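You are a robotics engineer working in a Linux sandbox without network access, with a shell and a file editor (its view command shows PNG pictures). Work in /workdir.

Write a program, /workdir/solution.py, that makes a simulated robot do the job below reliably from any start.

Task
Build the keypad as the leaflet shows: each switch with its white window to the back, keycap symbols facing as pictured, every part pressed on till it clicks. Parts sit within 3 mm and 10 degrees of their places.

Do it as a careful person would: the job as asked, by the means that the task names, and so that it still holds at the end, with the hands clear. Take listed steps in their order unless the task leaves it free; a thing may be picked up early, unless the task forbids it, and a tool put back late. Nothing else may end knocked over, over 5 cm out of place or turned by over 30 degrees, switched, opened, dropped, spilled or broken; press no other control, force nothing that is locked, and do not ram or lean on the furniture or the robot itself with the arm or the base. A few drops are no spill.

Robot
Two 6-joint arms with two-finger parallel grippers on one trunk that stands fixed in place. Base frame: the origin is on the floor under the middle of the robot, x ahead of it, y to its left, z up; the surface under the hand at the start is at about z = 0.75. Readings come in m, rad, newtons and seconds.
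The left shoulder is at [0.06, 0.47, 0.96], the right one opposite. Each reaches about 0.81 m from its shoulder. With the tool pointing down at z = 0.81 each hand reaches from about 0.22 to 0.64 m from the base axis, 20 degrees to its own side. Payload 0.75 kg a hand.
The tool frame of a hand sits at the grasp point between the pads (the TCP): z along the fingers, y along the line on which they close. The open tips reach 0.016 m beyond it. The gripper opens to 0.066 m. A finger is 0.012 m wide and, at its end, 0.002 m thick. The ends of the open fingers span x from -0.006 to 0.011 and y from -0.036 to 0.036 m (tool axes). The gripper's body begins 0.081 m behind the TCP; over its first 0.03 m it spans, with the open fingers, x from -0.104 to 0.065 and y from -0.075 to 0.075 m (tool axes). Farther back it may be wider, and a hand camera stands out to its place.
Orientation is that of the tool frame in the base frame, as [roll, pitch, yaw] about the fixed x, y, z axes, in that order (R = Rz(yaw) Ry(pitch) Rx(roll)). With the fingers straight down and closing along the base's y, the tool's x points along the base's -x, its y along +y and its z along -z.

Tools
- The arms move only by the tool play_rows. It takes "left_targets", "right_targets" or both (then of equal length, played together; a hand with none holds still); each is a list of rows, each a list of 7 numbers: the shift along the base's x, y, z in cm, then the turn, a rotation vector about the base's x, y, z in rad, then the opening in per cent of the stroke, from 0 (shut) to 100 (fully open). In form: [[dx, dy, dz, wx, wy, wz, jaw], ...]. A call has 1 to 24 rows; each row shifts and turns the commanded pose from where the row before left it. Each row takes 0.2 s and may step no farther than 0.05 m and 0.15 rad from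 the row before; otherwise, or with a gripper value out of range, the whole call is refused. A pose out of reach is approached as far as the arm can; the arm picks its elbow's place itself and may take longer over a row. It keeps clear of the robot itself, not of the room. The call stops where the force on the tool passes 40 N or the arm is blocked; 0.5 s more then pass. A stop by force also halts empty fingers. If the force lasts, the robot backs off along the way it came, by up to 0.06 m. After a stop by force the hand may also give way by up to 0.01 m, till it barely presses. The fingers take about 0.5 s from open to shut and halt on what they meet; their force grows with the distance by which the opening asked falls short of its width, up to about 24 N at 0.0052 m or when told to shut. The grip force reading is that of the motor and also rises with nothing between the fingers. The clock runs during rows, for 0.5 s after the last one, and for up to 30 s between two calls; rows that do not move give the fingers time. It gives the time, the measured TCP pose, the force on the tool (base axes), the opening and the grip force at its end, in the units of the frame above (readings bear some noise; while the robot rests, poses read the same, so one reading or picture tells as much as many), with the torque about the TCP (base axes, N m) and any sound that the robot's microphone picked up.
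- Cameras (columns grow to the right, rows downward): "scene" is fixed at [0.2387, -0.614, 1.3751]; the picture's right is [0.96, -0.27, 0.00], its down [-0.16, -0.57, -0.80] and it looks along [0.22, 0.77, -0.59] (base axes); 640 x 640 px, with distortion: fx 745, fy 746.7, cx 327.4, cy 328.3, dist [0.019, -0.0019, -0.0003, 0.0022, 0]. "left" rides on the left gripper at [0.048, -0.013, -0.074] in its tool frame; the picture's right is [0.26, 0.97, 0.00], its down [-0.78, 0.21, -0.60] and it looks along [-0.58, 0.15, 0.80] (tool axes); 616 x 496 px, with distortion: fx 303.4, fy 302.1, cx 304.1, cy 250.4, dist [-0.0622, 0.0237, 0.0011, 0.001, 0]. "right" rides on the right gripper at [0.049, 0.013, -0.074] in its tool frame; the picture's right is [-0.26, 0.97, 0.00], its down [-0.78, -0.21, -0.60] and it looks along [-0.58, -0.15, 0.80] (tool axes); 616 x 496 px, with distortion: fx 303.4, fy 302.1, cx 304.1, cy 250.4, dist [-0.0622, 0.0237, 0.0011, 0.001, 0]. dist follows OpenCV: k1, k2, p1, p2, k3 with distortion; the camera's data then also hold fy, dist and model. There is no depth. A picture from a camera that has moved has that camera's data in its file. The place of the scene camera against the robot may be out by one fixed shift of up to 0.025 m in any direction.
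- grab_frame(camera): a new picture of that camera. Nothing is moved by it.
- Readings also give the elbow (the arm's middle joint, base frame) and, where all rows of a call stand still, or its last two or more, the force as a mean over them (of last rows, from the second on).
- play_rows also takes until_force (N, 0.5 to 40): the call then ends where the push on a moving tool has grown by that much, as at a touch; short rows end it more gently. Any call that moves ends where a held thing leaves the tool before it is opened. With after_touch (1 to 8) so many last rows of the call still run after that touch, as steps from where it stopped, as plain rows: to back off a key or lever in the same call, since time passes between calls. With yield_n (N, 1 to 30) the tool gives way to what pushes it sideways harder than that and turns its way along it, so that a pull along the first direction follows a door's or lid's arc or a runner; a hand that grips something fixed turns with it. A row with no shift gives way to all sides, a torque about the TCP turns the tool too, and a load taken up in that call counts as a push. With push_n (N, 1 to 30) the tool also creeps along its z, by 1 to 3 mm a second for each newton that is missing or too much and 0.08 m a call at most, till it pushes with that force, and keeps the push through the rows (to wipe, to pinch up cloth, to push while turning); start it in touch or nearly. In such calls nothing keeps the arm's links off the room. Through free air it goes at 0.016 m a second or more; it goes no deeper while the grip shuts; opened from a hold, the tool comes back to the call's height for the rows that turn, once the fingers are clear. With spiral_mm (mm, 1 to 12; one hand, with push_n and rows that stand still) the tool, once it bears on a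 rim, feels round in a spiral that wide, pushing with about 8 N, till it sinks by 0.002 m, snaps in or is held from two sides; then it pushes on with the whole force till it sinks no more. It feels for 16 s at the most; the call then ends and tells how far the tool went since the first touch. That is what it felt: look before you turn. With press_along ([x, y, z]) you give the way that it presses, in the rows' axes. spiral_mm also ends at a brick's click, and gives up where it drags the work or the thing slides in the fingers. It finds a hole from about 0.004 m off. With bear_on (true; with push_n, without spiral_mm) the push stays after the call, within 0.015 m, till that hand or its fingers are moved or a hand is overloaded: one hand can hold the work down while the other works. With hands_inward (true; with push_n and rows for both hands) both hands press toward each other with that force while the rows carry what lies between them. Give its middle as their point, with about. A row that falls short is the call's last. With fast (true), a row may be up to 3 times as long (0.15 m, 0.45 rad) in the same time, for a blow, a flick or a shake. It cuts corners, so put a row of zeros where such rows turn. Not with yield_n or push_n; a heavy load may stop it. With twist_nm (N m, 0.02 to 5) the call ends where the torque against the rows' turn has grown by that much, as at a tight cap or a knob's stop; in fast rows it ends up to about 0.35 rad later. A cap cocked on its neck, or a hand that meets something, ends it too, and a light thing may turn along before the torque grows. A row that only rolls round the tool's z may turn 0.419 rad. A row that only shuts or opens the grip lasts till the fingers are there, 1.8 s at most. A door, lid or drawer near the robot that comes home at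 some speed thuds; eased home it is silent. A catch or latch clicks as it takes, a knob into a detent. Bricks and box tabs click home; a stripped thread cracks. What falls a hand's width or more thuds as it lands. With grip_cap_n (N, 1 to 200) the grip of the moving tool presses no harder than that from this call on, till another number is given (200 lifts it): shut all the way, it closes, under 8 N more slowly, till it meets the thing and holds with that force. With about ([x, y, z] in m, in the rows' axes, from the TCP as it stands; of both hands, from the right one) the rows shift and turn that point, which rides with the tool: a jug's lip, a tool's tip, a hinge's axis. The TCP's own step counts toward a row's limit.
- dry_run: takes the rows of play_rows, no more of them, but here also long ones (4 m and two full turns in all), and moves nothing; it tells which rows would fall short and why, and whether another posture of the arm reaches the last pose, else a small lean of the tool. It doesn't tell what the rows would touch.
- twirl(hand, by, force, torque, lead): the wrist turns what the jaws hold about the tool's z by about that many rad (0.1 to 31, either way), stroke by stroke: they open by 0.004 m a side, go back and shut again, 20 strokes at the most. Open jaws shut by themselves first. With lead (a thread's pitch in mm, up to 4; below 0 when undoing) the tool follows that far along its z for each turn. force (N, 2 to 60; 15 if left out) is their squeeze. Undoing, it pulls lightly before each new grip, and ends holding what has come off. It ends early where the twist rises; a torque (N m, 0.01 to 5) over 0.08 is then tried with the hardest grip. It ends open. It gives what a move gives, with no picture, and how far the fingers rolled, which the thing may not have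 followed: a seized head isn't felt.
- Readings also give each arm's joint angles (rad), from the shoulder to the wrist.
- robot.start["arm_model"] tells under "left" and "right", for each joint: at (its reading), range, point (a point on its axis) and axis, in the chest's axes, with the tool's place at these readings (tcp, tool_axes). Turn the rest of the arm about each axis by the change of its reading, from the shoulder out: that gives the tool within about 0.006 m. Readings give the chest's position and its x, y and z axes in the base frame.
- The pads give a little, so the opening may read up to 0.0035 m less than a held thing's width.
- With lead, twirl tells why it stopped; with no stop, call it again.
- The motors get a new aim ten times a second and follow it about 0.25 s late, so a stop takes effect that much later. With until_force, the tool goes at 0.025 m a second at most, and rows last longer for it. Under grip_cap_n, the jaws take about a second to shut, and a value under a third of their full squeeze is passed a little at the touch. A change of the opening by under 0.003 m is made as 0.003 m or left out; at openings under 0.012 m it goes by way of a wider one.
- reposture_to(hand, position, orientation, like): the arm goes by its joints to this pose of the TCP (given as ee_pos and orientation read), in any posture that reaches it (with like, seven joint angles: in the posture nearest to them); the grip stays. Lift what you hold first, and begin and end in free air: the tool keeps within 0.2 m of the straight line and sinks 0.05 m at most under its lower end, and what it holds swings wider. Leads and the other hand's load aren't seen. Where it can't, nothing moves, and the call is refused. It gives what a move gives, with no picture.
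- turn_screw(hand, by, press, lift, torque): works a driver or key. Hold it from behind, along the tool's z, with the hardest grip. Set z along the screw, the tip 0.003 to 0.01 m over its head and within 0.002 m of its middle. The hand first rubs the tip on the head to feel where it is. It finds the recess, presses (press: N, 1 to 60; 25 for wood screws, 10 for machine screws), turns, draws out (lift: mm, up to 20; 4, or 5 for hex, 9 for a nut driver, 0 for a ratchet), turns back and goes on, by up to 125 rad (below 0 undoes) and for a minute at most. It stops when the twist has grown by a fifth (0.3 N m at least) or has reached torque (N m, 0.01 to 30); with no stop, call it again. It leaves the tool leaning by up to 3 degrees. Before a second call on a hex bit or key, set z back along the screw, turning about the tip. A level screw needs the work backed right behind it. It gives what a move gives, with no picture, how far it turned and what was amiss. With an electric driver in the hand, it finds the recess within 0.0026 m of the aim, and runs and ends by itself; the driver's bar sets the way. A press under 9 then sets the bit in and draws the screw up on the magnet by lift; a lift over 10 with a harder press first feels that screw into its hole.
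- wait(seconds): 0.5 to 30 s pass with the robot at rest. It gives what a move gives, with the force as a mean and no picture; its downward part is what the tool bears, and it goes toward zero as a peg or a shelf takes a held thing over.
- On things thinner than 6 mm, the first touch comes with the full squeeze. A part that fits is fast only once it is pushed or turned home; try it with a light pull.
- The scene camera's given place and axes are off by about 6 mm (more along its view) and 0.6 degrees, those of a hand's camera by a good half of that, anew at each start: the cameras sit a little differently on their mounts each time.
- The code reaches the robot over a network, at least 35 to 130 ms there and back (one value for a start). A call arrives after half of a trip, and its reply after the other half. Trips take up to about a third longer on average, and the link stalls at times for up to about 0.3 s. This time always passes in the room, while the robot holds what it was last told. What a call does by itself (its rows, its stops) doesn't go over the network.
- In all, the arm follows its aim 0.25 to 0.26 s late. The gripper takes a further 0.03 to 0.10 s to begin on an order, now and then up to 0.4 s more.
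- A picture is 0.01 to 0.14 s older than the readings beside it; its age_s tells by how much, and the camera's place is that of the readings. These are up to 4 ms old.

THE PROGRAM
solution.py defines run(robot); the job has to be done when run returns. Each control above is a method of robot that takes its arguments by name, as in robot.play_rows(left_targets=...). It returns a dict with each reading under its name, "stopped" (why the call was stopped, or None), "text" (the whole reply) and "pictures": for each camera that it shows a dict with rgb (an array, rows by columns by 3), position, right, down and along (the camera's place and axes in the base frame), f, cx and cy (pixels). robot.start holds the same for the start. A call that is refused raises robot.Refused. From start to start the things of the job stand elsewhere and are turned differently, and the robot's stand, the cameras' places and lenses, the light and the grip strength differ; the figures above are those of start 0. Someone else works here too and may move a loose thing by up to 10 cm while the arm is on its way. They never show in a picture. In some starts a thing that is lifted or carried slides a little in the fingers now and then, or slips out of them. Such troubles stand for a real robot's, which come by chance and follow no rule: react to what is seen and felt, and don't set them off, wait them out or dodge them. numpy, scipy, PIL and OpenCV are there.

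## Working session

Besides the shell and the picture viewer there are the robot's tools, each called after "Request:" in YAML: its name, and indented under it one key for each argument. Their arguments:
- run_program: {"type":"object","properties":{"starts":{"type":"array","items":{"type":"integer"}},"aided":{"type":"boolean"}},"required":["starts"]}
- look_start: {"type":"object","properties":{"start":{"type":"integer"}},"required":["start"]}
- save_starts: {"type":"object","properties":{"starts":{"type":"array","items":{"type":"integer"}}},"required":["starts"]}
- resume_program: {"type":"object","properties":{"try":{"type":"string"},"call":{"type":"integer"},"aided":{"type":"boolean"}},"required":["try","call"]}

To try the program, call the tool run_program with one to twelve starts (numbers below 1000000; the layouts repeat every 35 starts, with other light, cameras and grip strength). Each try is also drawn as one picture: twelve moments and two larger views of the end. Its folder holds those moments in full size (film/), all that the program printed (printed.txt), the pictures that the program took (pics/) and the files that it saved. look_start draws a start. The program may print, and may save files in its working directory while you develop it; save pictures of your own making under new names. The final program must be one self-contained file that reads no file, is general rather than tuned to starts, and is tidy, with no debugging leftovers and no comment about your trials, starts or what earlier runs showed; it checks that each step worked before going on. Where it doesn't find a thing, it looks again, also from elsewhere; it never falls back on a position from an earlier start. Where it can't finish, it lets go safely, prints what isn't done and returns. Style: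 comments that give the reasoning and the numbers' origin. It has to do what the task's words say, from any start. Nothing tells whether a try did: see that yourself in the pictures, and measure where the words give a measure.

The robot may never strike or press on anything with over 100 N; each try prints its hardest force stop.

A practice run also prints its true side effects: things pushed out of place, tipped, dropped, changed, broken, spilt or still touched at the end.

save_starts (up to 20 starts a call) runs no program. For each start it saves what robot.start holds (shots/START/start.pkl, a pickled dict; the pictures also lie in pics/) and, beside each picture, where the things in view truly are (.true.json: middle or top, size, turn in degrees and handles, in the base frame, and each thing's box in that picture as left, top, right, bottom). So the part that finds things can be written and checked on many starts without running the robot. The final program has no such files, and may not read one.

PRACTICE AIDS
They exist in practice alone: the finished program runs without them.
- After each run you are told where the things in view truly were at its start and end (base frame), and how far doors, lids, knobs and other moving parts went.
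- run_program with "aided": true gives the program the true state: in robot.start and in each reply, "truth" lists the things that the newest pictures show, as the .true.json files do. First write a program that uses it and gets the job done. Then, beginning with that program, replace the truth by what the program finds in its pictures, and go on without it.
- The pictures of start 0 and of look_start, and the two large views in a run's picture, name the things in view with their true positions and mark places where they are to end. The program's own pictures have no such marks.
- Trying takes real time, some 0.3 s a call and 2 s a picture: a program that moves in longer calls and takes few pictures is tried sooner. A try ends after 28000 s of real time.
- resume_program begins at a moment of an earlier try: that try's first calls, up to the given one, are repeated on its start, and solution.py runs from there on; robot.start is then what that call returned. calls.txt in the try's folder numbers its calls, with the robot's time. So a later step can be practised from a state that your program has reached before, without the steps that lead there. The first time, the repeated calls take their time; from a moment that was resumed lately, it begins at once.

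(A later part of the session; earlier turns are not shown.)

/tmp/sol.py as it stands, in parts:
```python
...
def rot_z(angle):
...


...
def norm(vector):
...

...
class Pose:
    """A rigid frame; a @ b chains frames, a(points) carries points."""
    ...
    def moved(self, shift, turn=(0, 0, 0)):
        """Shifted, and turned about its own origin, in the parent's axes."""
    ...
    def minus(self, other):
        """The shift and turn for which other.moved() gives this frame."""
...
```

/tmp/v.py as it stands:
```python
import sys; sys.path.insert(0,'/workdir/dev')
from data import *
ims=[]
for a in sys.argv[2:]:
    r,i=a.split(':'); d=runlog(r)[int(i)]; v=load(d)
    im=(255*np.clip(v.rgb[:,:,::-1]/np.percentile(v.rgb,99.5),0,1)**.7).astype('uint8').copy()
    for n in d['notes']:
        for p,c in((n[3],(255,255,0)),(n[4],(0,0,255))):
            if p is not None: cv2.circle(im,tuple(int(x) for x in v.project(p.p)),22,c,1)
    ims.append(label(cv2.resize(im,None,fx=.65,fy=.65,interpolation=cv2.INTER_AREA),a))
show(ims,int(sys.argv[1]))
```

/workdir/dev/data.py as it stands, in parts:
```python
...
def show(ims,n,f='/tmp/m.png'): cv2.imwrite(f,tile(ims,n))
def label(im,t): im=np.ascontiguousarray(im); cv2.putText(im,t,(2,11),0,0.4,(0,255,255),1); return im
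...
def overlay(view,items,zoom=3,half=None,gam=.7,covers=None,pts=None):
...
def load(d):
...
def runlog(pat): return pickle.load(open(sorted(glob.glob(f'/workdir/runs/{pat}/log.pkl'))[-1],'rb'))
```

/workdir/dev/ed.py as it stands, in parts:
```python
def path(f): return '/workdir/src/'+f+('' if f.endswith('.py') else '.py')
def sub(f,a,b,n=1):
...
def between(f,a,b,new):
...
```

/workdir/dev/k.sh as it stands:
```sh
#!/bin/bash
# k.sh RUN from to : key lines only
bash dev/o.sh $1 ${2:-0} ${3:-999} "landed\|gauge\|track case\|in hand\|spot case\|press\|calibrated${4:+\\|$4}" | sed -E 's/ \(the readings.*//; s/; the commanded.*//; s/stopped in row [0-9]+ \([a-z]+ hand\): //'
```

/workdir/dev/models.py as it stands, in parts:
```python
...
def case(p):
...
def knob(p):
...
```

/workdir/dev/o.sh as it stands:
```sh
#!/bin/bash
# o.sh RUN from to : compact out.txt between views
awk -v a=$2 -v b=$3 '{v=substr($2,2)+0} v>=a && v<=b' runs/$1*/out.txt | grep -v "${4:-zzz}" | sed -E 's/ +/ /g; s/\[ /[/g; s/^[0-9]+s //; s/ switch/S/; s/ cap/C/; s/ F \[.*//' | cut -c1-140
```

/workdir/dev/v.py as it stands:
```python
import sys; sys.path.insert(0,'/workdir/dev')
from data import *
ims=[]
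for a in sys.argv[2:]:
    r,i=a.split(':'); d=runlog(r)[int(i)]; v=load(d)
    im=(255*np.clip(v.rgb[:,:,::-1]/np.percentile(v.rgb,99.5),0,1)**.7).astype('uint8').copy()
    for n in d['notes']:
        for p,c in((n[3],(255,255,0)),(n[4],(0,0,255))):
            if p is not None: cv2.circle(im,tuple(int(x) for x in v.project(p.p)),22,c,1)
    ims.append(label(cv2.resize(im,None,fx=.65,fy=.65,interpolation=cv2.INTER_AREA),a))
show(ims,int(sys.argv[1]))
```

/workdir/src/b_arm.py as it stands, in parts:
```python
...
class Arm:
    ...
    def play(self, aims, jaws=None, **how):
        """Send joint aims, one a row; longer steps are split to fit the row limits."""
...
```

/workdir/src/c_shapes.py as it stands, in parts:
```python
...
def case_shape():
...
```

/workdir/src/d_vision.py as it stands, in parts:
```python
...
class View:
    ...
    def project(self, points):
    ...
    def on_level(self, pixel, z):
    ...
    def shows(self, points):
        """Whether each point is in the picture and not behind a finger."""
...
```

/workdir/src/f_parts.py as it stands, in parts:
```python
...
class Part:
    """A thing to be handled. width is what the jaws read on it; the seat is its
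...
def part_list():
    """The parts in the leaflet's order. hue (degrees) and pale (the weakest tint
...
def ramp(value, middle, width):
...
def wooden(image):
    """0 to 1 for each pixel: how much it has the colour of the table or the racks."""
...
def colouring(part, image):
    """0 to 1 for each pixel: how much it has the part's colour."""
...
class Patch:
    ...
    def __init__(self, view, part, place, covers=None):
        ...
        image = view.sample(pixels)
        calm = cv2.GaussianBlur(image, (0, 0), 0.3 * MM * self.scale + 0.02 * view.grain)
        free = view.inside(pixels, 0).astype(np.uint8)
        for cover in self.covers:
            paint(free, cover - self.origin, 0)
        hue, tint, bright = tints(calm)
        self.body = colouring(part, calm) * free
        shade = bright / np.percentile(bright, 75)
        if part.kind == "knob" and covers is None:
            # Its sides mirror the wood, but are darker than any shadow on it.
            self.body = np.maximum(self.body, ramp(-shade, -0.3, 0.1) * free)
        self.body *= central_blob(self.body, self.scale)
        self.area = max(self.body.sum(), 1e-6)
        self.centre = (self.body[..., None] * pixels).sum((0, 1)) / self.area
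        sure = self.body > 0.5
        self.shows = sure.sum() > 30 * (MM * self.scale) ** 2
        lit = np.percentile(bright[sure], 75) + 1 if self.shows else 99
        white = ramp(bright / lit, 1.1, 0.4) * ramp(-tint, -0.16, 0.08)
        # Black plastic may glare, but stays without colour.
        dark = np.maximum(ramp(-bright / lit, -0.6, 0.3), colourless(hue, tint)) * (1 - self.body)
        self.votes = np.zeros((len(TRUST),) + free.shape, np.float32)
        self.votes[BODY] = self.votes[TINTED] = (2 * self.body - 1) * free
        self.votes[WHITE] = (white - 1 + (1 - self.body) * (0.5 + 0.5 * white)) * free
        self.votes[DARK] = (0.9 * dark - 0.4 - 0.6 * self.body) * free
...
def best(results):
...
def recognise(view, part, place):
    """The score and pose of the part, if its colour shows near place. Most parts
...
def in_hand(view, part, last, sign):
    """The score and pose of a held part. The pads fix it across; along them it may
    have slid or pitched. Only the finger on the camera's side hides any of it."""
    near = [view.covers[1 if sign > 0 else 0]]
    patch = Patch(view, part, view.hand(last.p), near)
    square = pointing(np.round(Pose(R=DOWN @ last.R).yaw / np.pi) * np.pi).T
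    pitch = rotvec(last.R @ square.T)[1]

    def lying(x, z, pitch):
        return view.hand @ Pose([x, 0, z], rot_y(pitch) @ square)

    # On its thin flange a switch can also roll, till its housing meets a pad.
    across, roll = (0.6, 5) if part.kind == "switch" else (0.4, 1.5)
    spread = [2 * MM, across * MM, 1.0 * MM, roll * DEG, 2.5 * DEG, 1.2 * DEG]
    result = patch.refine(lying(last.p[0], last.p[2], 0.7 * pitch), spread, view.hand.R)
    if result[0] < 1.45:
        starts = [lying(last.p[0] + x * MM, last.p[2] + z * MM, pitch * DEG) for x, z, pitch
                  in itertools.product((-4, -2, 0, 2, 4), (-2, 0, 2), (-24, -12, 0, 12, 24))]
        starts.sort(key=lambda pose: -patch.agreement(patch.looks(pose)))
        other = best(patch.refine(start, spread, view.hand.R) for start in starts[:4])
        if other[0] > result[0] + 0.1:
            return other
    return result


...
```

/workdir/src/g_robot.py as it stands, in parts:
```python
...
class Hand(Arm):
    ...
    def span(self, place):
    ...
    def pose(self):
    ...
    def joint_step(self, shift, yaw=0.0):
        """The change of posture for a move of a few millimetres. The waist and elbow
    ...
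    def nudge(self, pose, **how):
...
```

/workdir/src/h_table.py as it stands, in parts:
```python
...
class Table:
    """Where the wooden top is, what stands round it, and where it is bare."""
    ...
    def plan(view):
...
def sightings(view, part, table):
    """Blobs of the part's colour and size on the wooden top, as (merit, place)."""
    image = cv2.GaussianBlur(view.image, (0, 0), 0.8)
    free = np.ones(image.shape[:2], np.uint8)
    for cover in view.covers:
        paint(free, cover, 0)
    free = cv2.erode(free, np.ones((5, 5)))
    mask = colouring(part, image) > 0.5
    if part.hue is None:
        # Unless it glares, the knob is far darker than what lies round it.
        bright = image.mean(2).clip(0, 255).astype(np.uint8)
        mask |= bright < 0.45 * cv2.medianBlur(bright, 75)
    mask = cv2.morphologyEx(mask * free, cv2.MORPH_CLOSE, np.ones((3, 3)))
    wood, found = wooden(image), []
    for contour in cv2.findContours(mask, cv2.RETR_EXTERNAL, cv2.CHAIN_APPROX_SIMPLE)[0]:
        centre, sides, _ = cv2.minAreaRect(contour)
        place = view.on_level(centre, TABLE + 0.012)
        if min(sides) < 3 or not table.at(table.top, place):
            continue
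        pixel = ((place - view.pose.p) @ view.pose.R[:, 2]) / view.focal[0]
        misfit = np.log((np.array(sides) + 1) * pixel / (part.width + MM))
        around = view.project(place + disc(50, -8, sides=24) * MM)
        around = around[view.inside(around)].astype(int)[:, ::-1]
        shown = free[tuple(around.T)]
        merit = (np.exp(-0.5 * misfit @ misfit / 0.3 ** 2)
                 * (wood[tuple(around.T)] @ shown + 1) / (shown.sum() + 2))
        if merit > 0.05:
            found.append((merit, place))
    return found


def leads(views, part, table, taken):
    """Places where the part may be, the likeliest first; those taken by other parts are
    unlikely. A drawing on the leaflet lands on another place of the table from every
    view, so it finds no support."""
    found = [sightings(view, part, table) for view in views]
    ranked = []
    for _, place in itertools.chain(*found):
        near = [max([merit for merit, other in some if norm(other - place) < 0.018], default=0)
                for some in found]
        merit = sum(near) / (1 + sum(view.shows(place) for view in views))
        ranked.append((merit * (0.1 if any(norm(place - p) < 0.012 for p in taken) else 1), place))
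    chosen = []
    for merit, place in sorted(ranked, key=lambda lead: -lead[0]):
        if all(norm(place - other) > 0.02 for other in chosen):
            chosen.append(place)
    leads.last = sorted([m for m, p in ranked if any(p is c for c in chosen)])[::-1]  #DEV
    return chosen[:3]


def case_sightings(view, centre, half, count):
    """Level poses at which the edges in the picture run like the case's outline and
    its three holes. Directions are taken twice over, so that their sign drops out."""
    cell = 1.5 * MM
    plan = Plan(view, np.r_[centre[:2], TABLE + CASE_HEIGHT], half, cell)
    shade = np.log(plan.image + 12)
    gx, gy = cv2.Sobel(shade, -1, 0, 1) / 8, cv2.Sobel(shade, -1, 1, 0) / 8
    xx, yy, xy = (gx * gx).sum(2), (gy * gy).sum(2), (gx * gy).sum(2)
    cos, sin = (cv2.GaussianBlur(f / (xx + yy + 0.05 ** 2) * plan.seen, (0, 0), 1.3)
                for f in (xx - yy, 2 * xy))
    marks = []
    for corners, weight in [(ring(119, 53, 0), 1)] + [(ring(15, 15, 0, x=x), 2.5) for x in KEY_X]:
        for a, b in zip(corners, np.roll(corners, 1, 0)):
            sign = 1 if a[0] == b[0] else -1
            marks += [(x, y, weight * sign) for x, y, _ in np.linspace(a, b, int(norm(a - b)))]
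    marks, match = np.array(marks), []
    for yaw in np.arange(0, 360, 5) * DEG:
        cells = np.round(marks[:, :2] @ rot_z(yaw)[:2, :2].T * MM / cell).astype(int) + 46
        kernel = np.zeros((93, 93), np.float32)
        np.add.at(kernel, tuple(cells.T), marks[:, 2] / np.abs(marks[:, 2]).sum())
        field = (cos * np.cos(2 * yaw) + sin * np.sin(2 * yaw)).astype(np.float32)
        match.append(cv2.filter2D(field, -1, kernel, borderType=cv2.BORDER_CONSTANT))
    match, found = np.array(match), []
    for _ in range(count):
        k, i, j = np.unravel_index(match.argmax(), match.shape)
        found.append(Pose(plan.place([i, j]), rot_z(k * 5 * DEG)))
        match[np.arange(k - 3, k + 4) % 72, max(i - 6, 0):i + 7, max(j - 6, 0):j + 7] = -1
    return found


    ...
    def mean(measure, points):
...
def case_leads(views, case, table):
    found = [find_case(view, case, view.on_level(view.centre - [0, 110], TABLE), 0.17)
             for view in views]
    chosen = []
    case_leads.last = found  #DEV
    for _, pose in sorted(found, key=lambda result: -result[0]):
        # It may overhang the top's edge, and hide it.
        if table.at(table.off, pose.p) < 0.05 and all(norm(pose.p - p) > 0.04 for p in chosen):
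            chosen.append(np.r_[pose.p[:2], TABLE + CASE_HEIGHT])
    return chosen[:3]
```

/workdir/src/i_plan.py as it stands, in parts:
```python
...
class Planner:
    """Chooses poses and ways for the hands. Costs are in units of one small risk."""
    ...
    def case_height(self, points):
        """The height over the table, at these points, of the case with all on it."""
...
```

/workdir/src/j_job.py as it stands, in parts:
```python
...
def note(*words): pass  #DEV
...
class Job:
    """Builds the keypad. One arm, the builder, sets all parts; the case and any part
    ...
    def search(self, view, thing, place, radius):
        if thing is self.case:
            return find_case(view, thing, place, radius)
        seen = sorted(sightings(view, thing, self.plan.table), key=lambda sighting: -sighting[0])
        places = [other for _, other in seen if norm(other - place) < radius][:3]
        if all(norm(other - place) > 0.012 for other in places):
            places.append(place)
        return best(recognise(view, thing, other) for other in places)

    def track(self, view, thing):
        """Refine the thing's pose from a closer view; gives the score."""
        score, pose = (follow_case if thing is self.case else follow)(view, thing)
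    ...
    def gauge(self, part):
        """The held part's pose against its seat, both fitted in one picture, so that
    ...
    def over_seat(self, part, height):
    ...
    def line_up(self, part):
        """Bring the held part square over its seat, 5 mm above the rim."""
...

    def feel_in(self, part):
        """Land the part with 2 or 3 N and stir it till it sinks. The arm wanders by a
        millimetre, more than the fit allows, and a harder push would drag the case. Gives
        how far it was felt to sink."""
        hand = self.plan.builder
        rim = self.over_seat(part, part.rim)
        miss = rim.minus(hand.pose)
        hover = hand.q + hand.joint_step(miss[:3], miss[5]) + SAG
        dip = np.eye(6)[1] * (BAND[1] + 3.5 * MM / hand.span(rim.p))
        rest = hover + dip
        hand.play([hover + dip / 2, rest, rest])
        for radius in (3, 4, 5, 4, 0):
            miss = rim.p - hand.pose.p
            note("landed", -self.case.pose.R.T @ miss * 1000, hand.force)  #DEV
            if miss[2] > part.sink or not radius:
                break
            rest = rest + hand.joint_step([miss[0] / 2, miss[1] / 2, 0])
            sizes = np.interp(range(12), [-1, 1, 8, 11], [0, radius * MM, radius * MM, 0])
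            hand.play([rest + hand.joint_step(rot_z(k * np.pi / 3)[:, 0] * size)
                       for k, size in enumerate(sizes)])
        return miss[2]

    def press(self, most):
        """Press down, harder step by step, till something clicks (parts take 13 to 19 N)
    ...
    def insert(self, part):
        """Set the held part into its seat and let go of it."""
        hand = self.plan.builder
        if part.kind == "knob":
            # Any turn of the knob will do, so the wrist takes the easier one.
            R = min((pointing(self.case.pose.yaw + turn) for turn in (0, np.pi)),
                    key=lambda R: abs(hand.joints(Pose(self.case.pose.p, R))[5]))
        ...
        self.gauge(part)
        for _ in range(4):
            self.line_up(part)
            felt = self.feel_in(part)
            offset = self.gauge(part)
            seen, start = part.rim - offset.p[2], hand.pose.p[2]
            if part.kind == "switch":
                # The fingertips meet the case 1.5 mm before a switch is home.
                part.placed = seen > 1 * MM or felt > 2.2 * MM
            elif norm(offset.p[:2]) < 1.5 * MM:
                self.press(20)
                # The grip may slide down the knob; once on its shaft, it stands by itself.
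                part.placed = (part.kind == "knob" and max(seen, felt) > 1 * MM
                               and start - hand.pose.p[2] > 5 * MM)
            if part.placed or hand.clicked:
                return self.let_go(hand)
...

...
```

```bash
cd /workdir && cat dev/watch.py; cat dev/data.py; cat /tmp/kn.py
```

```text
"""Development wrapper: runs the job with logs (out.txt, trace.txt, log.pkl)."""
import sys,os,time,pickle,traceback; sys.path.insert(0,'/workdir/src'); sys.path.insert(0,'/workdir/dev')
import j_job
from j_job import *
np.set_printoptions(precision=1,suppress=True,linewidth=200)
def nm(n): return n.replace('key switch','switch').replace('keycap','cap').replace('volume ','').replace('keypad ','')
class Watch:
    def __init__(s,robot):
        s.T={}; s.log=[]; s.f=open('out.txt','w'); s.tf=open('trace.txt','w'); s.t=0; s.calls=0
        s.truth(robot.start.get('truth')); j_job.note=s.note
        w=s
        def trace(h,rows,r):
            w.t=r['t']; print('   #',h.side[0],len(rows),np.sum(rows,0)[:3]*10,'->',h.pose.p*1000,'F',h.force,'w',round(h.width*1000,1),'aim-q',(h.aim-h.q)*1000,(r['stopped'] or '')[:80],[l for l in r['text'].splitlines() if l.startswith('heard')] or '',file=w.tf,flush=True)
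        Arm.trace=trace
        Hand.saw=staticmethod(s.saw)
    def truth(s,t):
        if t: s.T.update({nm(x['name']):x for x in t})
    def saw(s,h,v,pic,truth):
        s.truth(truth)
        png=cv2.imencode('.png',np.clip(np.round(v.rgb),0,255).astype('uint8'))[1]
        if len(s.log)>=12: s.flush(s.log[-12])
        s.log.append(dict(pic,rgb=None,png=png,truth=dict(s.T),width=v.width,side=h.side,view=v,gains=h.gains,notes=[],held=h.held and h.held.name,held_at=h.held_at and Pose(h.held_at.p,h.held_at.R)))
    def rel(s,p):
        if p.name not in s.T or 'case' not in s.T: return ''
        c=s.T['case']; t=s.T[p.name]; c=Pose(c['centre'],rot_z(c['yaw']*DEG))
        return f"TRUE {(c.inv()(np.array(t['centre']))*1000-[0,0,5]-p.seat.p*1000*[1,1,0])} y{wrap(t['yaw']*DEG-c.yaw)/DEG:.0f} T{t['tilt']}"
    def err(s,p,pose):
        if pose is None: return 'none'
        o=f"{pose.p*1000} y{pose.yaw/DEG:.0f} T{pose.tilt/DEG:.0f}"
        t=s.T.get(p.name)
        if t: o+=f" ERR {(pose.p-t['centre'])*1000-[0,0,5*(p.kind=='case')]} y{wrap(pose.yaw-t['yaw']*DEG)/DEG:.0f} T{t['tilt']}"
        return o
    def note(s,what,*a):
        def yl(R): return f"y{np.arctan2(-R[0,1],R[1,1])/DEG:.0f}/l{np.arcsin(-R[2,0])/DEG:.0f}"
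        if what in('spot','track'):
            s.log[-1]['notes'].append((what,a[0].name,a[1],a[2],a[0].pose)); a=(a[0].name,round(a[1],2),s.err(a[0],a[2]))
        elif what=='in hand':
            s.log[-1]['notes'].append((what,a[0].name,a[1],a[3],None)); r=a[2].hand.inv()@a[3]
            a=(a[0].name,round(a[1],2),r.p*1000,rotvec(r.R@DOWN)[:2]/DEG if abs(wrap(Pose(R=r.R@DOWN).yaw))<1.6 else rotvec(r.R@pointing(np.pi))[:2]/DEG)
        elif what=='gauge': a=(a[1].p*1000,rotvec(a[1].R)/DEG,s.rel(a[0]),'F',a[2])
        elif what=='inspect': a=(a[0].name,round(a[1],2),a[2].p*1000,rotvec(a[2].R)/DEG,s.rel(a[0]))
        elif what=='SEATED': a=(a[0].name,s.rel(a[0]))
        elif what=='ferry': a=(a[0].name,round(a[1],1))+((a[2].side,yl(a[3]),'->',a[4]*1000,yl(a[5])) if a[1]<1e9 else ())
        elif what=='survey':
            j=a[0]; t=j.plan.table; o=[f"leaflet {t.leaflet:.3f}"]
            for p in j.plan.loose+[j.case]:
                tr=s.T.get(p.name); o.append(p.name.replace(' switch','S').replace(' cap','C')+':'+','.join(f"{norm((l-tr['centre'])[:2])*1000:.0f}" if tr else str(l[:2]*1000) for l in p.leads))
            a=o; s.log[-1]['table']=dict(top=t.top,bare=t.bare.copy(),around=t.around.astype('f2'))
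        a=[x.name if isinstance(x,Part) else round(float(x),2) if isinstance(x,(float,np.floating)) else np.array(x) if isinstance(x,list) and x and isinstance(x[0],float) else x for x in a]
        for f in (s.f,s.tf): print(f"{s.t:.0f}s v{len(s.log)-1}",what,*a,file=f,flush=True)
    def flush(s,d):
        v=d.pop('view',None)
        if v: d.update(campose=v.pose,hand=v.hand,read=v.read,covers=v.covers)
    def done(s):
        import resource; s.note('MB',resource.getrusage(0).ru_maxrss//1024)
        for d in s.log: s.flush(d)
        pickle.dump(s.log,open('log.pkl','wb'))
def run(robot):
    w=Watch(robot)
    try: j_job.run(robot)
    except Exception: w.note('CRASH',traceback.format_exc()); print('CRASH',traceback.format_exc()[-200:])
    finally: w.done()
import sys; sys.path.insert(0,'/workdir/src'); sys.path.insert(0,'/workdir/dev')
import pickle,glob,numpy as np,cv2
from tile import tile
np.set_printoptions(precision=1,suppress=True,linewidth=170)
def logs(pat):
    out={}
    for f in sorted(glob.glob(f'/workdir/runs/{pat}/log.pkl')):
        out[f.split('/')[-2]]=pickle.load(open(f,'rb'))
    return out
def tr(d,name): return next((t for t in d['truth'] if t['name']==name),None)
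def show(ims,n,f='/tmp/m.png'): cv2.imwrite(f,tile(ims,n))
def label(im,t): im=np.ascontiguousarray(im); cv2.putText(im,t,(2,11),0,0.4,(0,255,255),1); return im
from d_vision import *
def overlay(view,items,zoom=3,half=None,gam=.7,covers=None,pts=None):
    o,s=window(view,items,10)
    if half: o=(o+s//2-half); s=np.array([2*half,2*half])
    M=np.array([[zoom,0,(0.5-o[0])*zoom-.5],[0,zoom,(0.5-o[1])*zoom-.5]],float)
    im=cv2.warpAffine(view.rgb[:,:,::-1].astype('f'),M,tuple(int(v) for v in s*zoom),flags=cv2.INTER_CUBIC)
    im=(255*np.clip(im/max(np.percentile(im,99.7),1),0,1)**gam).astype('uint8')
    line=Outline(view,items,view.covers if covers is None else covers)
    for u in (view.project(line.points)-o+.5)*zoom-.5:
        cv2.circle(im,(int(u[0]*16),int(u[1]*16)),9 if zoom<4 else 14,(255,255,0),-1,cv2.LINE_AA,4)
    return im
def load(d):
    rgb=cv2.imdecode(d['png'],1).astype('f')
    v=View(dict(d,rgb=rgb)); v.pose=d['campose']; v.hand=d['hand']; v.covers=list(d['covers'][:2]); v.width=d['width']; v.read=d['read']; return v
def runlog(pat): return pickle.load(open(sorted(glob.glob(f'/workdir/runs/{pat}/log.pkl'))[-1],'rb'))
import sys,glob,pickle,os; sys.path.insert(0,'/workdir/dev')
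from data import *
from j_job import *
if not os.path.exists('/tmp/kn.pkl'):
  D=[]
  for f in sorted(glob.glob('/workdir/runs/0[23][0-9]_*/log.pkl')):
    if f<'/workdir/runs/026': continue
    L=pickle.load(open(f,'rb')); ref={'left':[],'right':[]}
    for d in L:
        for n in d.get('notes',[]):
            if n[0]=='track' and n[3] is not None and n[1]!='knob' and n[1] in d['truth'] and n[2]>(0.6 if n[1]=='case' else 1.4) and d['hand'].R[2,2]<-.98:
                ref[d['side']].append(n[3].p[2]-d['truth'][n[1]]['centre'][2]-.005*(n[1]=='case'))
    for i,d in enumerate(L):
        for n in d.get('notes',[]):
            if n[1]=='knob' and n[3] is not None and 'knob' in d['truth']:
                D.append((f.split('/')[-2],i,d,n,np.median(ref[d['side']][-25:]) if ref[d['side']] else np.nan))
  pickle.dump(D,open('/tmp/kn.pkl','wb'))
D=pickle.load(open('/tmp/kn.pkl','rb'))
if __name__=='__main__':
  import collections
  print(collections.Counter((n[0],d['truth']['knob']['tilt']>20) for _,_,d,n,_ in D))
  K=part_list()[-1]
  S=[(r,i,load(d),n,d['truth']['knob']['centre'][2]+ref) for r,i,d,n,ref in D if n[0] in('track','spot') and d['truth']['knob']['tilt']<3 and n[2]>1.2 and np.isfinite(ref) and d['hand'].R[2,2]<-.95]
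  print(len(S))
  for lo,hi,h in[(21.9,21.6,14.6),(22,22,16),(21.5,21.5,16),(21,21,16),(22,21,16),(22,20.5,16),(21,21,14.6)]:
    K.shape=Shape().block(disc(lo,-h/2,sides=24),disc(hi,h/2,sides=24),RIBBED,top=BODY); o=[]
    for r,i,v,n,z in S:
        K.pose=Pose(v.on_level(v.project(n[3].p),z)); s,p=follow(v,K); o.append((s,(p.p[2]-z)*1e3,v.pose.p[2]-z))
    o=np.array(o); near=o[:,2]<.125
    print(lo,hi,h,'score %.3f'%o[:,0].mean(),'near %.1f sd %.1f'%(o[near,1].mean(),o[near,1].std()),'far %.1f sd %.1f'%(o[~near,1].mean(),o[~near,1].std()))
```

```bash
cd /workdir && cat > /tmp/e.py <<'EOF'
import sys; sys.path.insert(0,'/workdir/dev')
from ed import *
sub('f_parts','''        if part.kind == "knob" and covers is None:
            # Its sides mirror the wood, but are darker than any shadow on it.
            self.body = np.maximum(self.body, ramp(-shade, -0.3, 0.1) * free)
''','''        if part.kind == "knob" and covers is None:
            if np.mean(self.body * (shade > 0.5)) > 0.3:
                # So much light grey is the case, against which only darkness tells.
                self.body = ramp(-shade, -0.42, 0.15) * free
            else:
                # Its sides mirror the wood, but are darker than any shadow on it.
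                self.body = np.maximum(self.body, ramp(-shade, -0.3, 0.1) * free)
''')
between('h_table','    mask = colouring(part, image) > 0.5\n','        centre, sides, _ =','''    masks, ground = [colouring(part, image) > 0.5], wooden(image)
    if part.hue is None:
        # Unless it glares, the knob is far darker than what lies round it. That alone
        # tells it from the case, on which it may have fallen.
        bright = image.mean(2).clip(0, 255).astype(np.uint8)
        dark = bright < 0.45 * cv2.medianBlur(bright, 75)
        ground = np.maximum(ground, 0.5 * masks[0] * ~dark)
        masks = [masks[0] | dark, dark]
    masks = [cv2.morphologyEx(mask * free, cv2.MORPH_CLOSE, np.ones((3, 3))) for mask in masks]
    found = []
    for contour in itertools.chain(*(
            cv2.findContours(mask, cv2.RETR_EXTERNAL, cv2.CHAIN_APPROX_SIMPLE)[0] for mask in masks)):
''')
sub('h_table','(wood[tuple(around.T)] @ shown + 1)','(ground[tuple(around.T)] @ shown + 1)')
sub('h_table','''        if merit > 0.05:
            found.append''','''        if merit > 0.05 and all(norm(place - other) > 0.005 for _, other in found):
            found.append''')
EOF
cat dev/ed.py; python /tmp/e.py; sed -n '/^def sightings/,/^def leads/p' src/h_table.py
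```

```text
def path(f): return '/workdir/src/'+f+('' if f.endswith('.py') else '.py')
def sub(f,a,b,n=1):
    f=path(f); s=open(f).read()
    if a not in s: print('NOT FOUND',f,a[:90]); return
    open(f,'w').write(s.replace(a,b,n))
def between(f,a,b,new):
    f=path(f); s=open(f).read()
    if a not in s: print('NOT FOUND',f,a[:90]); return
    i=s.index(a); j=s.index(b,i) if b else len(s); open(f,'w').write(s[:i]+new+s[j:])
def sightings(view, part, table):
    """Blobs of the part's colour and size on the wooden top, as (merit, place)."""
    image = cv2.GaussianBlur(view.image, (0, 0), 0.8)
    free = np.ones(image.shape[:2], np.uint8)
    for cover in view.covers:
        paint(free, cover, 0)
    free = cv2.erode(free, np.ones((5, 5)))
    masks, ground = [colouring(part, image) > 0.5], wooden(image)
    if part.hue is None:
        # Unless it glares, the knob is far darker than what lies round it. That alone
        # tells it from the case, on which it may have fallen.
        bright = image.mean(2).clip(0, 255).astype(np.uint8)
        dark = bright < 0.45 * cv2.medianBlur(bright, 75)
        ground = np.maximum(ground, 0.5 * masks[0] * ~dark)
        masks = [masks[0] | dark, dark]
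    masks = [cv2.morphologyEx(mask * free, cv2.MORPH_CLOSE, np.ones((3, 3))) for mask in masks]
    found = []
    for contour in itertools.chain(*(
            cv2.findContours(mask, cv2.RETR_EXTERNAL, cv2.CHAIN_APPROX_SIMPLE)[0] for mask in masks)):
        centre, sides, _ = cv2.minAreaRect(contour)
        place = view.on_level(centre, TABLE + 0.012)
        if min(sides) < 3 or not table.at(table.top, place):
            continue
        pixel = ((place - view.pose.p) @ view.pose.R[:, 2]) / view.focal[0]
        misfit = np.log((np.array(sides) + 1) * pixel / (part.width + MM))
        around = view.project(place + disc(50, -8, sides=24) * MM)
        around = around[view.inside(around)].astype(int)[:, ::-1]
        shown = free[tuple(around.T)]
        merit = (np.exp(-0.5 * misfit @ misfit / 0.3 ** 2)
                 * (ground[tuple(around.T)] @ shown + 1) / (shown.sum() + 2))
        if merit > 0.05 and all(norm(place - other) > 0.005 for _, other in found):
            found.append((merit, place))
    return found


def leads(views, part, table, taken):
```

```bash
cd /workdir && cat > /tmp/e.py <<'EOF'
import sys; sys.path.insert(0,'/workdir/dev')
from ed import *
sub('h_table','''        if merit > 0.05 and all(norm(place - other) > 0.005 for _, other in found):
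            found.append((merit, place))
    return found
''','''        if merit > 0.05:
            found.append((merit, place))
    return distinct(found, 5 * MM)
''')
sub('h_table','''def sightings(view, part, table):
    """Blobs of the part's colour and size on the wooden top, as (merit, place)."""''','''def distinct(found, gap):
    """Pairs of (merit, place), the best first, without those within gap of a better one."""
    chosen = []
    for merit, place in sorted(found, key=lambda pair: -pair[0]):
        if all(norm(place - other) > gap for _, other in chosen):
            chosen.append((merit, place))
    return chosen


def sightings(view, part, table):
    """Blobs of the part's colour and size on the wooden top, as (merit, place)."""''')
between('h_table','''    chosen = []
    for merit, place in sorted(ranked''','''def case_sightings''','''    leads.last = distinct(ranked, 0.02)  #DEV
    return [place for _, place in distinct(ranked, 0.02)[:3]]


''')
between('h_table','''    chosen = []
    case_leads.last = found''',None,'''    case_leads.last = found  #DEV
    # It may overhang the top's edge, and hide it.
    places = [(score, np.r_[pose.p[:2], TABLE + CASE_HEIGHT]) for score, pose in found
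              if table.at(table.off, pose.p) < 0.05]
    return [place for _, place in distinct(places, 0.04)[:3]]
''')
sub('j_job','''        seen = sorted(sightings(view, thing, self.plan.table), key=lambda sighting: -sighting[0])
''','''        seen = sightings(view, thing, self.plan.table)
''')
EOF
python /tmp/e.py; grep -n "survey\|spot" runs/036_start74/out.txt | sed -n '1,200p' | awk '/v9[0-9]|v1[0-9][0-9]/' | cut -c1-150 | sed -E 's/ +/ /g' | head -30
cat > /tmp/k3.py <<'EOF'
import sys; sys.path.insert(0,'/workdir/dev')
from data import *
from j_job import *
L=runlog('036_start74'); K=part_list()[-1]
idx=[i for i,d in enumerate(L) if 'table' in d]; print(idx)
T=np.array(L[-1]['truth']['knob']['centre']); print(L[-1]['truth']['knob'],L[-1]['truth']['case'])
ims=[]
for i in idx[2:8]:
    views=[load(d) for d in L[i-9:i+1]]; t=Table(views); l=leads(views,K,t,[])
    print(i,[(round(m,2),int(norm((p-T)[:2])*1e3)) for m,p in leads.last[:4]])
for i,d in enumerate(L):
    if i>=92 and any(n[0]=='spot' and n[1]=='knob' for n in d['notes']):
        v=load(d)
        if not v.shows(T): continue
        seen=sightings(v,K,t); places=[o for _,o in seen if norm(o-T)<.12][:3]
        s,p=best(recognise(v,K,o) for o in places)
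        print(i,[(round(m,2),int(norm((o-T)[:2])*1e3)) for m,o in seen[:4]],round(s,2),p and ((p.p-T)*1e3,round(p.tilt/DEG)))
        if p: ims.append(label(overlay(v,[(K.shape,p)],zoom=2,half=50),f"v{i} {s:.2f}"))
show(ims[:12],6)
EOF
python /tmp/k3.py
```

```text
218:518s v93 spot case 0.64 [295.6 132.8 772. ] y108 T1 ERR [-5.4 -3.2 -0. ] y6 T0
219:522s v94 spot knob 0.63 [290. 168.8 786.8] y-3 T22 ERR [ 2. -19.2 3.8] y162 T90
220:529s v95 spot knob 0.45 [289.7 170.5 784. ] y3 T0 ERR [ 1.7 -17.5 1. ] y168 T90
221:558s v105 survey leaflet 0.648 knob:286,162 case:12,424,374
222:573s v106 spot knob 0.46 [224.4 -97.6 762.2] y12 T45 ERR [ -63.6 -285.6 -20.8] y177 T90
223:580s v107 spot knob 0.4 [228.3 -88.9 762.4] y-0 T0 ERR [ -59.7 -276.9 -20.6] y165 T90
224:583s v108 spot knob 0.42 [223.7 17.7 763.7] y2 T0 ERR [ -64.3 -170.3 -19.3] y167 T90
225:615s v118 survey leaflet 0.650 knob: case:11,377,415
226:657s v128 survey leaflet 0.652 knob:319,414 case:11,396,416
227:673s v129 spot knob 0.35 [ 219.9 -138.4 761.5] y-0 T0 ERR [ -68.1 -326.4 -21.5] y165 T90
228:680s v130 spot knob 0.44 [ 228.4 -120.7 761.9] y-1 T0 ERR [ -59.6 -308.7 -21.1] y164 T90
229:683s v131 spot knob 0.62 [ 357. -242.7 762.5] y88 T90 ERR [ 69. -430.7 -20.5] y-107 T90
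231:699s v132 spot case 0.58 [299.1 137.3 770.9] y108 T0 ERR [-1.9 1.3 -1.1] y6 T0
232:729s v142 survey leaflet 0.648 knob: case:12,432,376
233:770s v152 survey leaflet 0.650 knob: case:11,382,409
234:811s v162 survey leaflet 0.652 knob:413,318,337 case:11,416,390
235:827s v163 spot knob 0.58 [ 354.4 -243.8 762.1] y-9 T25 ERR [ 66.4 -431.8 -20.9] y156 T90
236:834s v164 spot knob 0.63 [ 356.8 -242.4 762.7] y6 T25 ERR [ 68.8 -430.4 -20.3] y171 T90
237:837s v165 spot knob 0.41 [ 229. -118.4 762.6] y1 T0 ERR [ -59. -306.4 -20.4] y166 T90
238:848s v166 spot knob 0.42 [524.3 430.1 762.3] y3 T25 ERR [236.3 242.1 -20.7] y168 T90
240:856s v167 spot case 0.58 [298.5 136.8 771.1] y108 T0 ERR [-2.5 0.8 -0.9] y6 T0
241:886s v177 survey leaflet 0.650 knob:313,255,381 case:9,440,396
242:901s v178 spot knob 0.35 [ 217.7 -137.2 762.2] y-0 T0 ERR [ -70.3 -325.2 -20.8] y165 T90
243:908s v179 spot knob 0.4 [ 228.2 -114.6 762.1] y1 T0 ERR [ -59.8 -302.6 -20.9] y166 T90
244:911s v180 spot knob 0.4 [227. -63.5 761.7] y0 T0 ERR [ -61. -251.5 -21.3] y165 T90
245:922s v181 spot knob 0.69 [592. 423.1 761.4] y94 T89 ERR [304. 235.1 -21.6] y-101 T90
246:952s v191 survey leaflet 0.648 knob:367 case:8,409,382
248:980s v192 spot case 0.57 [299.5 136.5 770.1] y108 T0 ERR [-1.5 0.5 -1.9] y6 T0
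[9, 11, 105, 118, 128, 142, 152, 162, 177, 191, 202, 212, 224, 238, 248, 262, 273, 285, 295, 308, 318, 330, 344, 356, 370, 383, 395, 405, 418, 430, 440, 454, 464, 476]
{'name': 'volume knob', 'centre': [0.288, 0.188, 0.783], 'size': [0.022, 0.022, 0.015], 'yaw': -165.0, 'tilt': 90, 'foot_top_z': [0.767, 0.799]} {'name': 'keypad case', 'centre': [0.301, 0.136, 0.767], 'size': [0.12, 0.054, 0.035], 'yaw': 102.0, 'tilt': 0, 'foot_top_z': [0.75, 0.785]}
105 [(np.float64(0.23), 12), (np.float64(0.17), 12), (np.float64(0.14), 83), (np.float64(0.06), 75)]
118 [(np.float64(0.28), 22), (np.float64(0.11), 14), (np.float64(0.11), 411), (np.float64(0.1), 128)]
128 [(np.float64(0.26), 8), (np.float64(0.16), 411), (np.float64(0.15), 361), (np.float64(0.12), 15)]
142 [(np.float64(0.22), 9), (np.float64(0.16), 12), (np.float64(0.12), 108), (np.float64(0.09), 49)]
152 [(np.float64(0.26), 12), (np.float64(0.13), 12), (np.float64(0.05), 110), (np.float64(0.03), 82)]
162 [(np.float64(0.26), 7), (np.float64(0.22), 373), (np.float64(0.15), 98), (np.float64(0.12), 16)]
94 [(np.float64(0.41), 12), (np.float64(0.21), 71), (np.float64(0.1), 103)] 1.03 (array([-12.3,   7.7, -20. ]), 0)
95 [(np.float64(0.25), 59), (np.float64(0.14), 8)] 1.03 (array([ 18.4, -55.1, -21.8]), 90)
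332 [] 0.0 None
346 [(np.float64(0.24), 186)] 0.0 None
```

```bash
cd /workdir && cat > /tmp/e.py <<'EOF'
import sys; sys.path.insert(0,'/workdir/dev')
from ed import *
sub('f_parts','''                self.body = ramp(-shade, -0.42, 0.15) * free
''','''                self.body = ramp(-shade, -0.42, 0.15) * ramp(-tint, -0.15, 0.06) * free
''')
sub('j_job','''            places.append(place)
        return best(''','''            places.append(place)
        # What shows against the case may have fallen on it.
        raised = [view.on_level(view.project(other), TABLE + CASE_HEIGHT + 0.01) for other in places]
        places += [other for other in raised if self.plan.case_height(other[None]).any()]
        return best(''')
EOF
python /tmp/e.py
cat > /tmp/k3.py <<'EOF'
import sys; sys.path.insert(0,'/workdir/dev')
from data import *
from j_job import *
L=runlog('036_start74'); K=part_list()[-1]
T=np.array(L[-1]['truth']['knob']['centre']); C=L[-1]['truth']['case']
ims=[]
t=Table([load(d) for d in L[96:106]])
J=Job.__new__(Job); J.plan=Planner(); J.plan.table=t; J.case=J.plan.case=Part("case", "case", case_shape(), 53.8); J.case.pose=Pose(np.array(C['centre'])+[0,0,.005],rot_z(C['yaw']*DEG))
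for i,d in enumerate(L):
    if 91<=i<260 and any(n[0] in('spot','track') for n in d['notes']):
        v=load(d)
        if not v.shows(T): continue
        s,p=J.search(v,K,T*[1,1,0]+[0,0,.762],.12)
        print(i,round(s,2),p and ((p.p-T)*1e3,round(p.tilt/DEG)))
        if p: ims.append(label(overlay(v,[(K.shape,p)],zoom=2,half=50),f"v{i} {s:.2f}"))
show(ims[:12],6)
EOF
python /tmp/k3.py
```

```text
91 0.92 (array([ -5.8,  -7.8, -19.3]), 89)
92 1.38 (array([-4.5, -3.5,  1.5]), 90)
93 1.52 (array([-9.6, -6.6,  0. ]), 0)
94 1.53 (array([-4.6, -5.3,  3. ]), 22)
95 0.96 (array([-3.6,  0.8,  1.3]), 91)
132 1.37 (array([-8.3, -3.1,  2.7]), 91)
167 1.38 (array([ -0.3,   6.6, -20.6]), 90)
192 1.31 (array([-7.7, -3.8,  3.2]), 47)
228 1.58 (array([-10.8,  -2.7,  -1.3]), 91)
```

View /tmp/m.png

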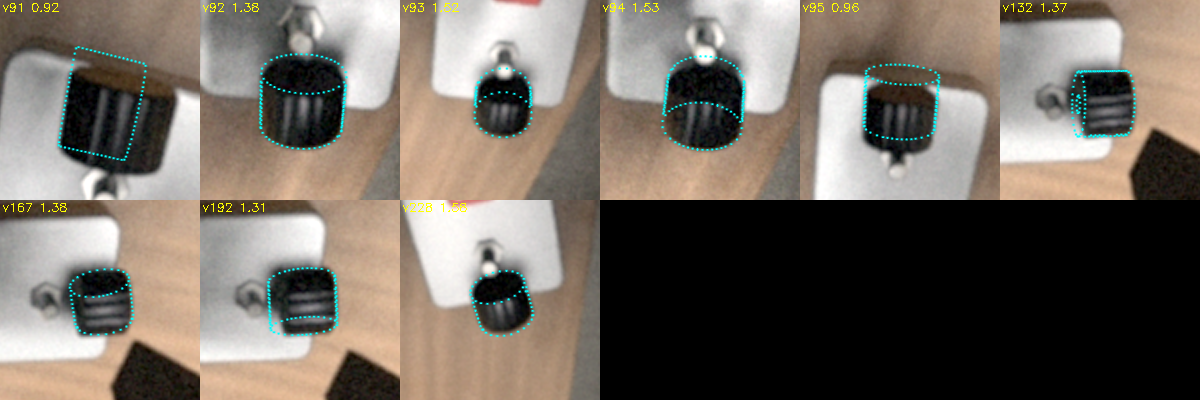

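```bash
cd /workdir && cat > /tmp/e.py <<'EOF'
import sys; sys.path.insert(0,'/workdir/dev')
from ed import *
between('j_job','''    def feel_in(self, part):''','''        for radius in (3, 4, 5, 4, 0):''','''    def land(self, rim):
        """Lower the fingertips on to this pose, so that they bear with 2 or 3 N; a harder
        push would drag the case. Gives the joints' aim."""
        hand = self.plan.builder
        miss = rim.minus(hand.pose)
        hover = hand.q + hand.joint_step(miss[:3], miss[5]) + SAG
        dip = np.eye(6)[1] * (BAND[1] + 3.5 * MM / hand.span(rim.p))
        hand.play([hover + dip / 2, hover + dip, hover + dip])
        return hover + dip

    def sound_rim(self, knob):
        """Black between black fingers, the knob hardly shows how far it is from the camera.
        So it is landed on the shaft beside its hole, where its height is known."""
        hand = self.plan.builder
        aside = 5 * MM * self.case.pose.R[:, 1]
        hand.nudge(self.over_seat(knob, knob.rim + 4 * MM).moved(aside), stride=0.004)
        self.land(self.over_seat(knob, knob.rim - 1 * MM).moved(aside))
        error = knob.rim - self.gauge(knob).p[2]
        note("rim", error * 1000)  #DEV
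        sight = hand.held_at.p - hand.camera.p
        hand.held_at.p -= sight * error / sight[2]
        hand.nudge(self.over_seat(knob, knob.rim + 8 * MM), stride=0.004)
        self.line_up(knob)

    def feel_in(self, part):
        """Land the part and stir it till it sinks, since the arm wanders by a millimetre,
        more than the fit allows. Gives how far it was felt to sink."""
        hand = self.plan.builder
        rim = self.over_seat(part, part.rim)
        rest = self.land(rim)
''')
sub('j_job','''            self.line_up(part)
            felt = self.feel_in(part)
''','''            self.line_up(part)
            if part.kind == "knob":
                self.sound_rim(part)
            felt = self.feel_in(part)
''')
sub('j_job','''            elif norm(offset.p[:2]) < 1.5 * MM:
                self.press(20)
                # The grip may slide down the knob; once on its shaft, it stands by itself.
                part.placed = (part.kind == "knob" and max(seen, felt) > 1 * MM
                               and start - hand.pose.p[2] > 5 * MM)
''','''            elif norm(offset.p[:2]) < 1.5 * MM and (part.kind == "cap" or seen > 0.4 * MM):
                self.press(20)
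                # The grip may slide down the knob; once on its shaft, it stands by itself.
                part.placed = part.kind == "knob" and start - hand.pose.p[2] > 5 * MM
''')
sub('f_parts','''    spread = [2 * MM, across * MM, 1.0 * MM, roll * DEG, 2.5 * DEG, 1.2 * DEG]
''','''    # The knob's depth is known better from touch than from its dim outline.
    depth = 0.1 if part.kind == "knob" else 1.0
    spread = [2 * MM, across * MM, depth * MM, roll * DEG, 2.5 * DEG, 1.2 * DEG]
''')
sub('f_parts','''itertools.product((-4, -2, 0, 2, 4), (-2, 0, 2), (-24, -12, 0, 12, 24))]''','''itertools.product(range(-4, 5, 2), (-2 * depth, 0, 2 * depth), range(-24, 25, 12))]''')
EOF
python /tmp/e.py; bash dev/k.sh 036_start90 70 200 | cut -c1-120 | head -80
```

```text
v70 track yellowC 1.65 [350.8 163.7 758.7] y-180 T1 ERR [0.8 2.7 3.7] y0 T0
v71 track yellowC 1.6 [351. 163.9 759.3] y-180 T0 ERR [1. 2.9 4.3] y0 T0
v71 floor -3.21 [-6. 6.8 16.1]
v71 gripped yellowC 16.7 [-0.1 0.1 0.8]
v75 inspect yellowC 1.57 [0.4 0.1 1.4] [-1.3 -1.3 -0.6] TRUE [0. 0.3 12. ] y-1 T0
v75 SEATED yellowC TRUE [0. 0.3 12. ] y-1 T0
v77 spot greenC 1.84 [363.7 69.3 756.1] y40 T1 ERR [0.7 4.3 1.1] y1 T0
v78 track greenC 1.77 [362.1 67.1 754.1] y40 T1 ERR [-0.9 2.1 -0.9] y1 T0
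v79 track greenC 1.62 [362.6 67.8 755.2] y40 T0 ERR [-0.4 2.8 0.2] y1 T0
v79 floor 1.07 [-3.8 6.7 10.6]
v79 gripped greenC 17.0 [0.1 0.6 -0. ]
v83 inspect greenC 1.72 [0.3 -0.1 0.7] [1.9 -0.8 -0.6] TRUE [0. -0.3 12. ] y0 T0
v83 SEATED greenC TRUE [0. -0.3 12. ] y0 T0
v85 spot redC 1.86 [435. 116.2 755.5] y152 T1 ERR [0. 4.2 0.5] y1 T0
v86 track redC 1.8 [435.3 114.4 758. ] y152 T1 ERR [0.3 2.4 3. ] y1 T0
v87 track redC 1.76 [436.1 114.6 757.3] y152 T1 ERR [1.1 2.6 2.3] y1 T0
v87 floor -1.57 [-3.3 3.3 6.6]
v87 gripped redC 17.0 [0.6 -0.1 -0.3]
v91 inspect redC 1.68 [0.1 0.1 0.5] [1.3 -3. -0.6] TRUE [-0.1 0. 12. ] y0 T0
v91 SEATED redC TRUE [-0.1 0. 12. ] y0 T0
v93 spot knob 0.0 none
v94 spot knob 0.0 none
v95 spot knob 0.0 none
v96 spot knob 1.63 [202. 67.9 760.7] y6 T0 ERR [1. 3.9 2.7] y-43 T0
v96 ferry knob 1.3 left y156/l35 -> [350. 160. 750.] y-0/l35
v97 lost knob 0.67
v97 track knob 0.64 [181.9 75.6 762.1] y-2 T0 ERR [-19.1 11.6 4.1] y-51 T0
v97 SETBACK the knob is no longer there
v99 spot knob 1.29 [201.2 68.3 758.5] y-7 T0 ERR [0.2 4.3 0.5] y-56 T0
v100 spot knob 1.63 [194. 70.4 761.4] y5 T1 ERR [-7. 6.4 3.4] y-44 T0
v100 ferry knob 4.6 left y-175/l42 -> [420. 160. 750.] y30/l42
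v101 lost knob 0.7
v101 track knob 0.59 [161.4 61.6 762.4] y-0 T0 ERR [-39.6 -2.4 4.4] y-49 T0
v101 SETBACK the knob is no longer there
v103 spot knob 0.56 [182. 67. 763.2] y-4 T0 ERR [-19. 3. 5.2] y-53 T0
v104 spot knob 0.89 [199. 68.7 761.4] y-2 T0 ERR [-2. 4.7 3.4] y-51 T0
v114 survey leaflet 0.550 knob:18 case:5,326,444
v115 spot knob 0.54 [185.6 66.4 766.7] y-2 T0 ERR [-15.4 2.4 8.7] y-51 T0
v116 spot knob 1.43 [194.2 70.5 762.3] y5 T0 ERR [-6.8 6.5 4.3] y-44 T0
v116 ferry knob 5.8 left y-175/l50 -> [380. 120. 750.] y-120/l42
v117 lost knob 0.49
v117 track knob 0.7 [109.6 49.4 756.9] y-2 T0 ERR [-91.4 -14.6 -1.1] y-51 T0
v117 SETBACK the knob is no longer there
v119 spot knob 0.56 [183.3 65.8 764. ] y2 T0 ERR [-17.7 1.8 6. ] y-47 T0
v120 spot knob 1.36 [194.4 70.2 763.5] y3 T0 ERR [-6.6 6.2 5.5] y-46 T0
v120 ferry knob 6.2 left y153/l50 -> [410. 120. 750.] y-0/l42
v121 lost knob 0.78
v121 track knob 0.7 [187.5 70.7 767.5] y-154 T92 ERR [-13.5 6.7 9.5] y157 T0
v121 SETBACK the knob is no longer there
v123 spot knob 0.58 [184.6 69.9 764.5] y7 T0 ERR [-16.4 5.9 6.5] y-42 T0
v124 spot knob 1.12 [196.8 69.3 767.6] y70 T89 ERR [-4.2 5.3 9.6] y21 T0
v124 ferry knob 8.4 left y161/l50 -> [360. 150. 750.] y-30/l-35
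v125 lost knob 0.56
v125 track knob 0.68 [205.2 66.9 769.9] y-5 T47 ERR [4.2 2.9 11.9] y-54 T0
v125 SETBACK the knob is no longer there
v127 spot knob 0.58 [188.5 68.6 767.9] y6 T0 ERR [-12.5 4.6 9.9] y-43 T0
v128 spot knob 1.69 [193.7 70.4 762.2] y3 T0 ERR [-7.3 6.4 4.2] y-46 T0
v128 ferry knob 8.8 left y-147/l42 -> [370. 150. 750.] y-120/l42
v129 track knob 0.94 [195.4 69. 765.3] y8 T0 ERR [-5.6 5. 7.3] y-41 T0
v130 track knob 1.02 [195.9 68.5 764.3] y11 T1 ERR [-5.1 4.5 6.3] y-38 T0
v130 gripped knob 20.5 [-0.9 -0. -0. ]
v130 set down knob [0.9 -0.6 5.8] [-7.5 5.3 9.1] 1.04
v131 spot knob 1.43 [376.3 151.6 760.3] y3 T0 ERR [-0.7 2.6 2.3] y-72 T0
v132 track knob 1.57 [377.2 151. 759.4] y3 T0 ERR [0.2 2. 1.4] y-72 T0
v133 track knob 1.51 [377.3 151.3 759.6] y4 T0 ERR [0.3 2.3 1.6] y-71 T0
v133 floor -0.54 [-6.8 7.5 12.1]
v133 gripped knob 20.5 [0.5 -0.8 0.1]
v137 inspect knob 1.05 [-0.2 -0.1 0.6] [-0.7 1.7 0. ] TRUE [0. -0.4 10. ] y133 T0
v137 SEATED knob TRUE [0. -0.4 10. ] y133 T0
v137 MB 454
```

```bash
cd /workdir && python dev/v.py 4 036_start90:93 036_start90:96 036_start90:97 036_start90:101 036_start90:103 036_start90:117 036_start90:125 036_start90:129
```

```text
(no output)
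```

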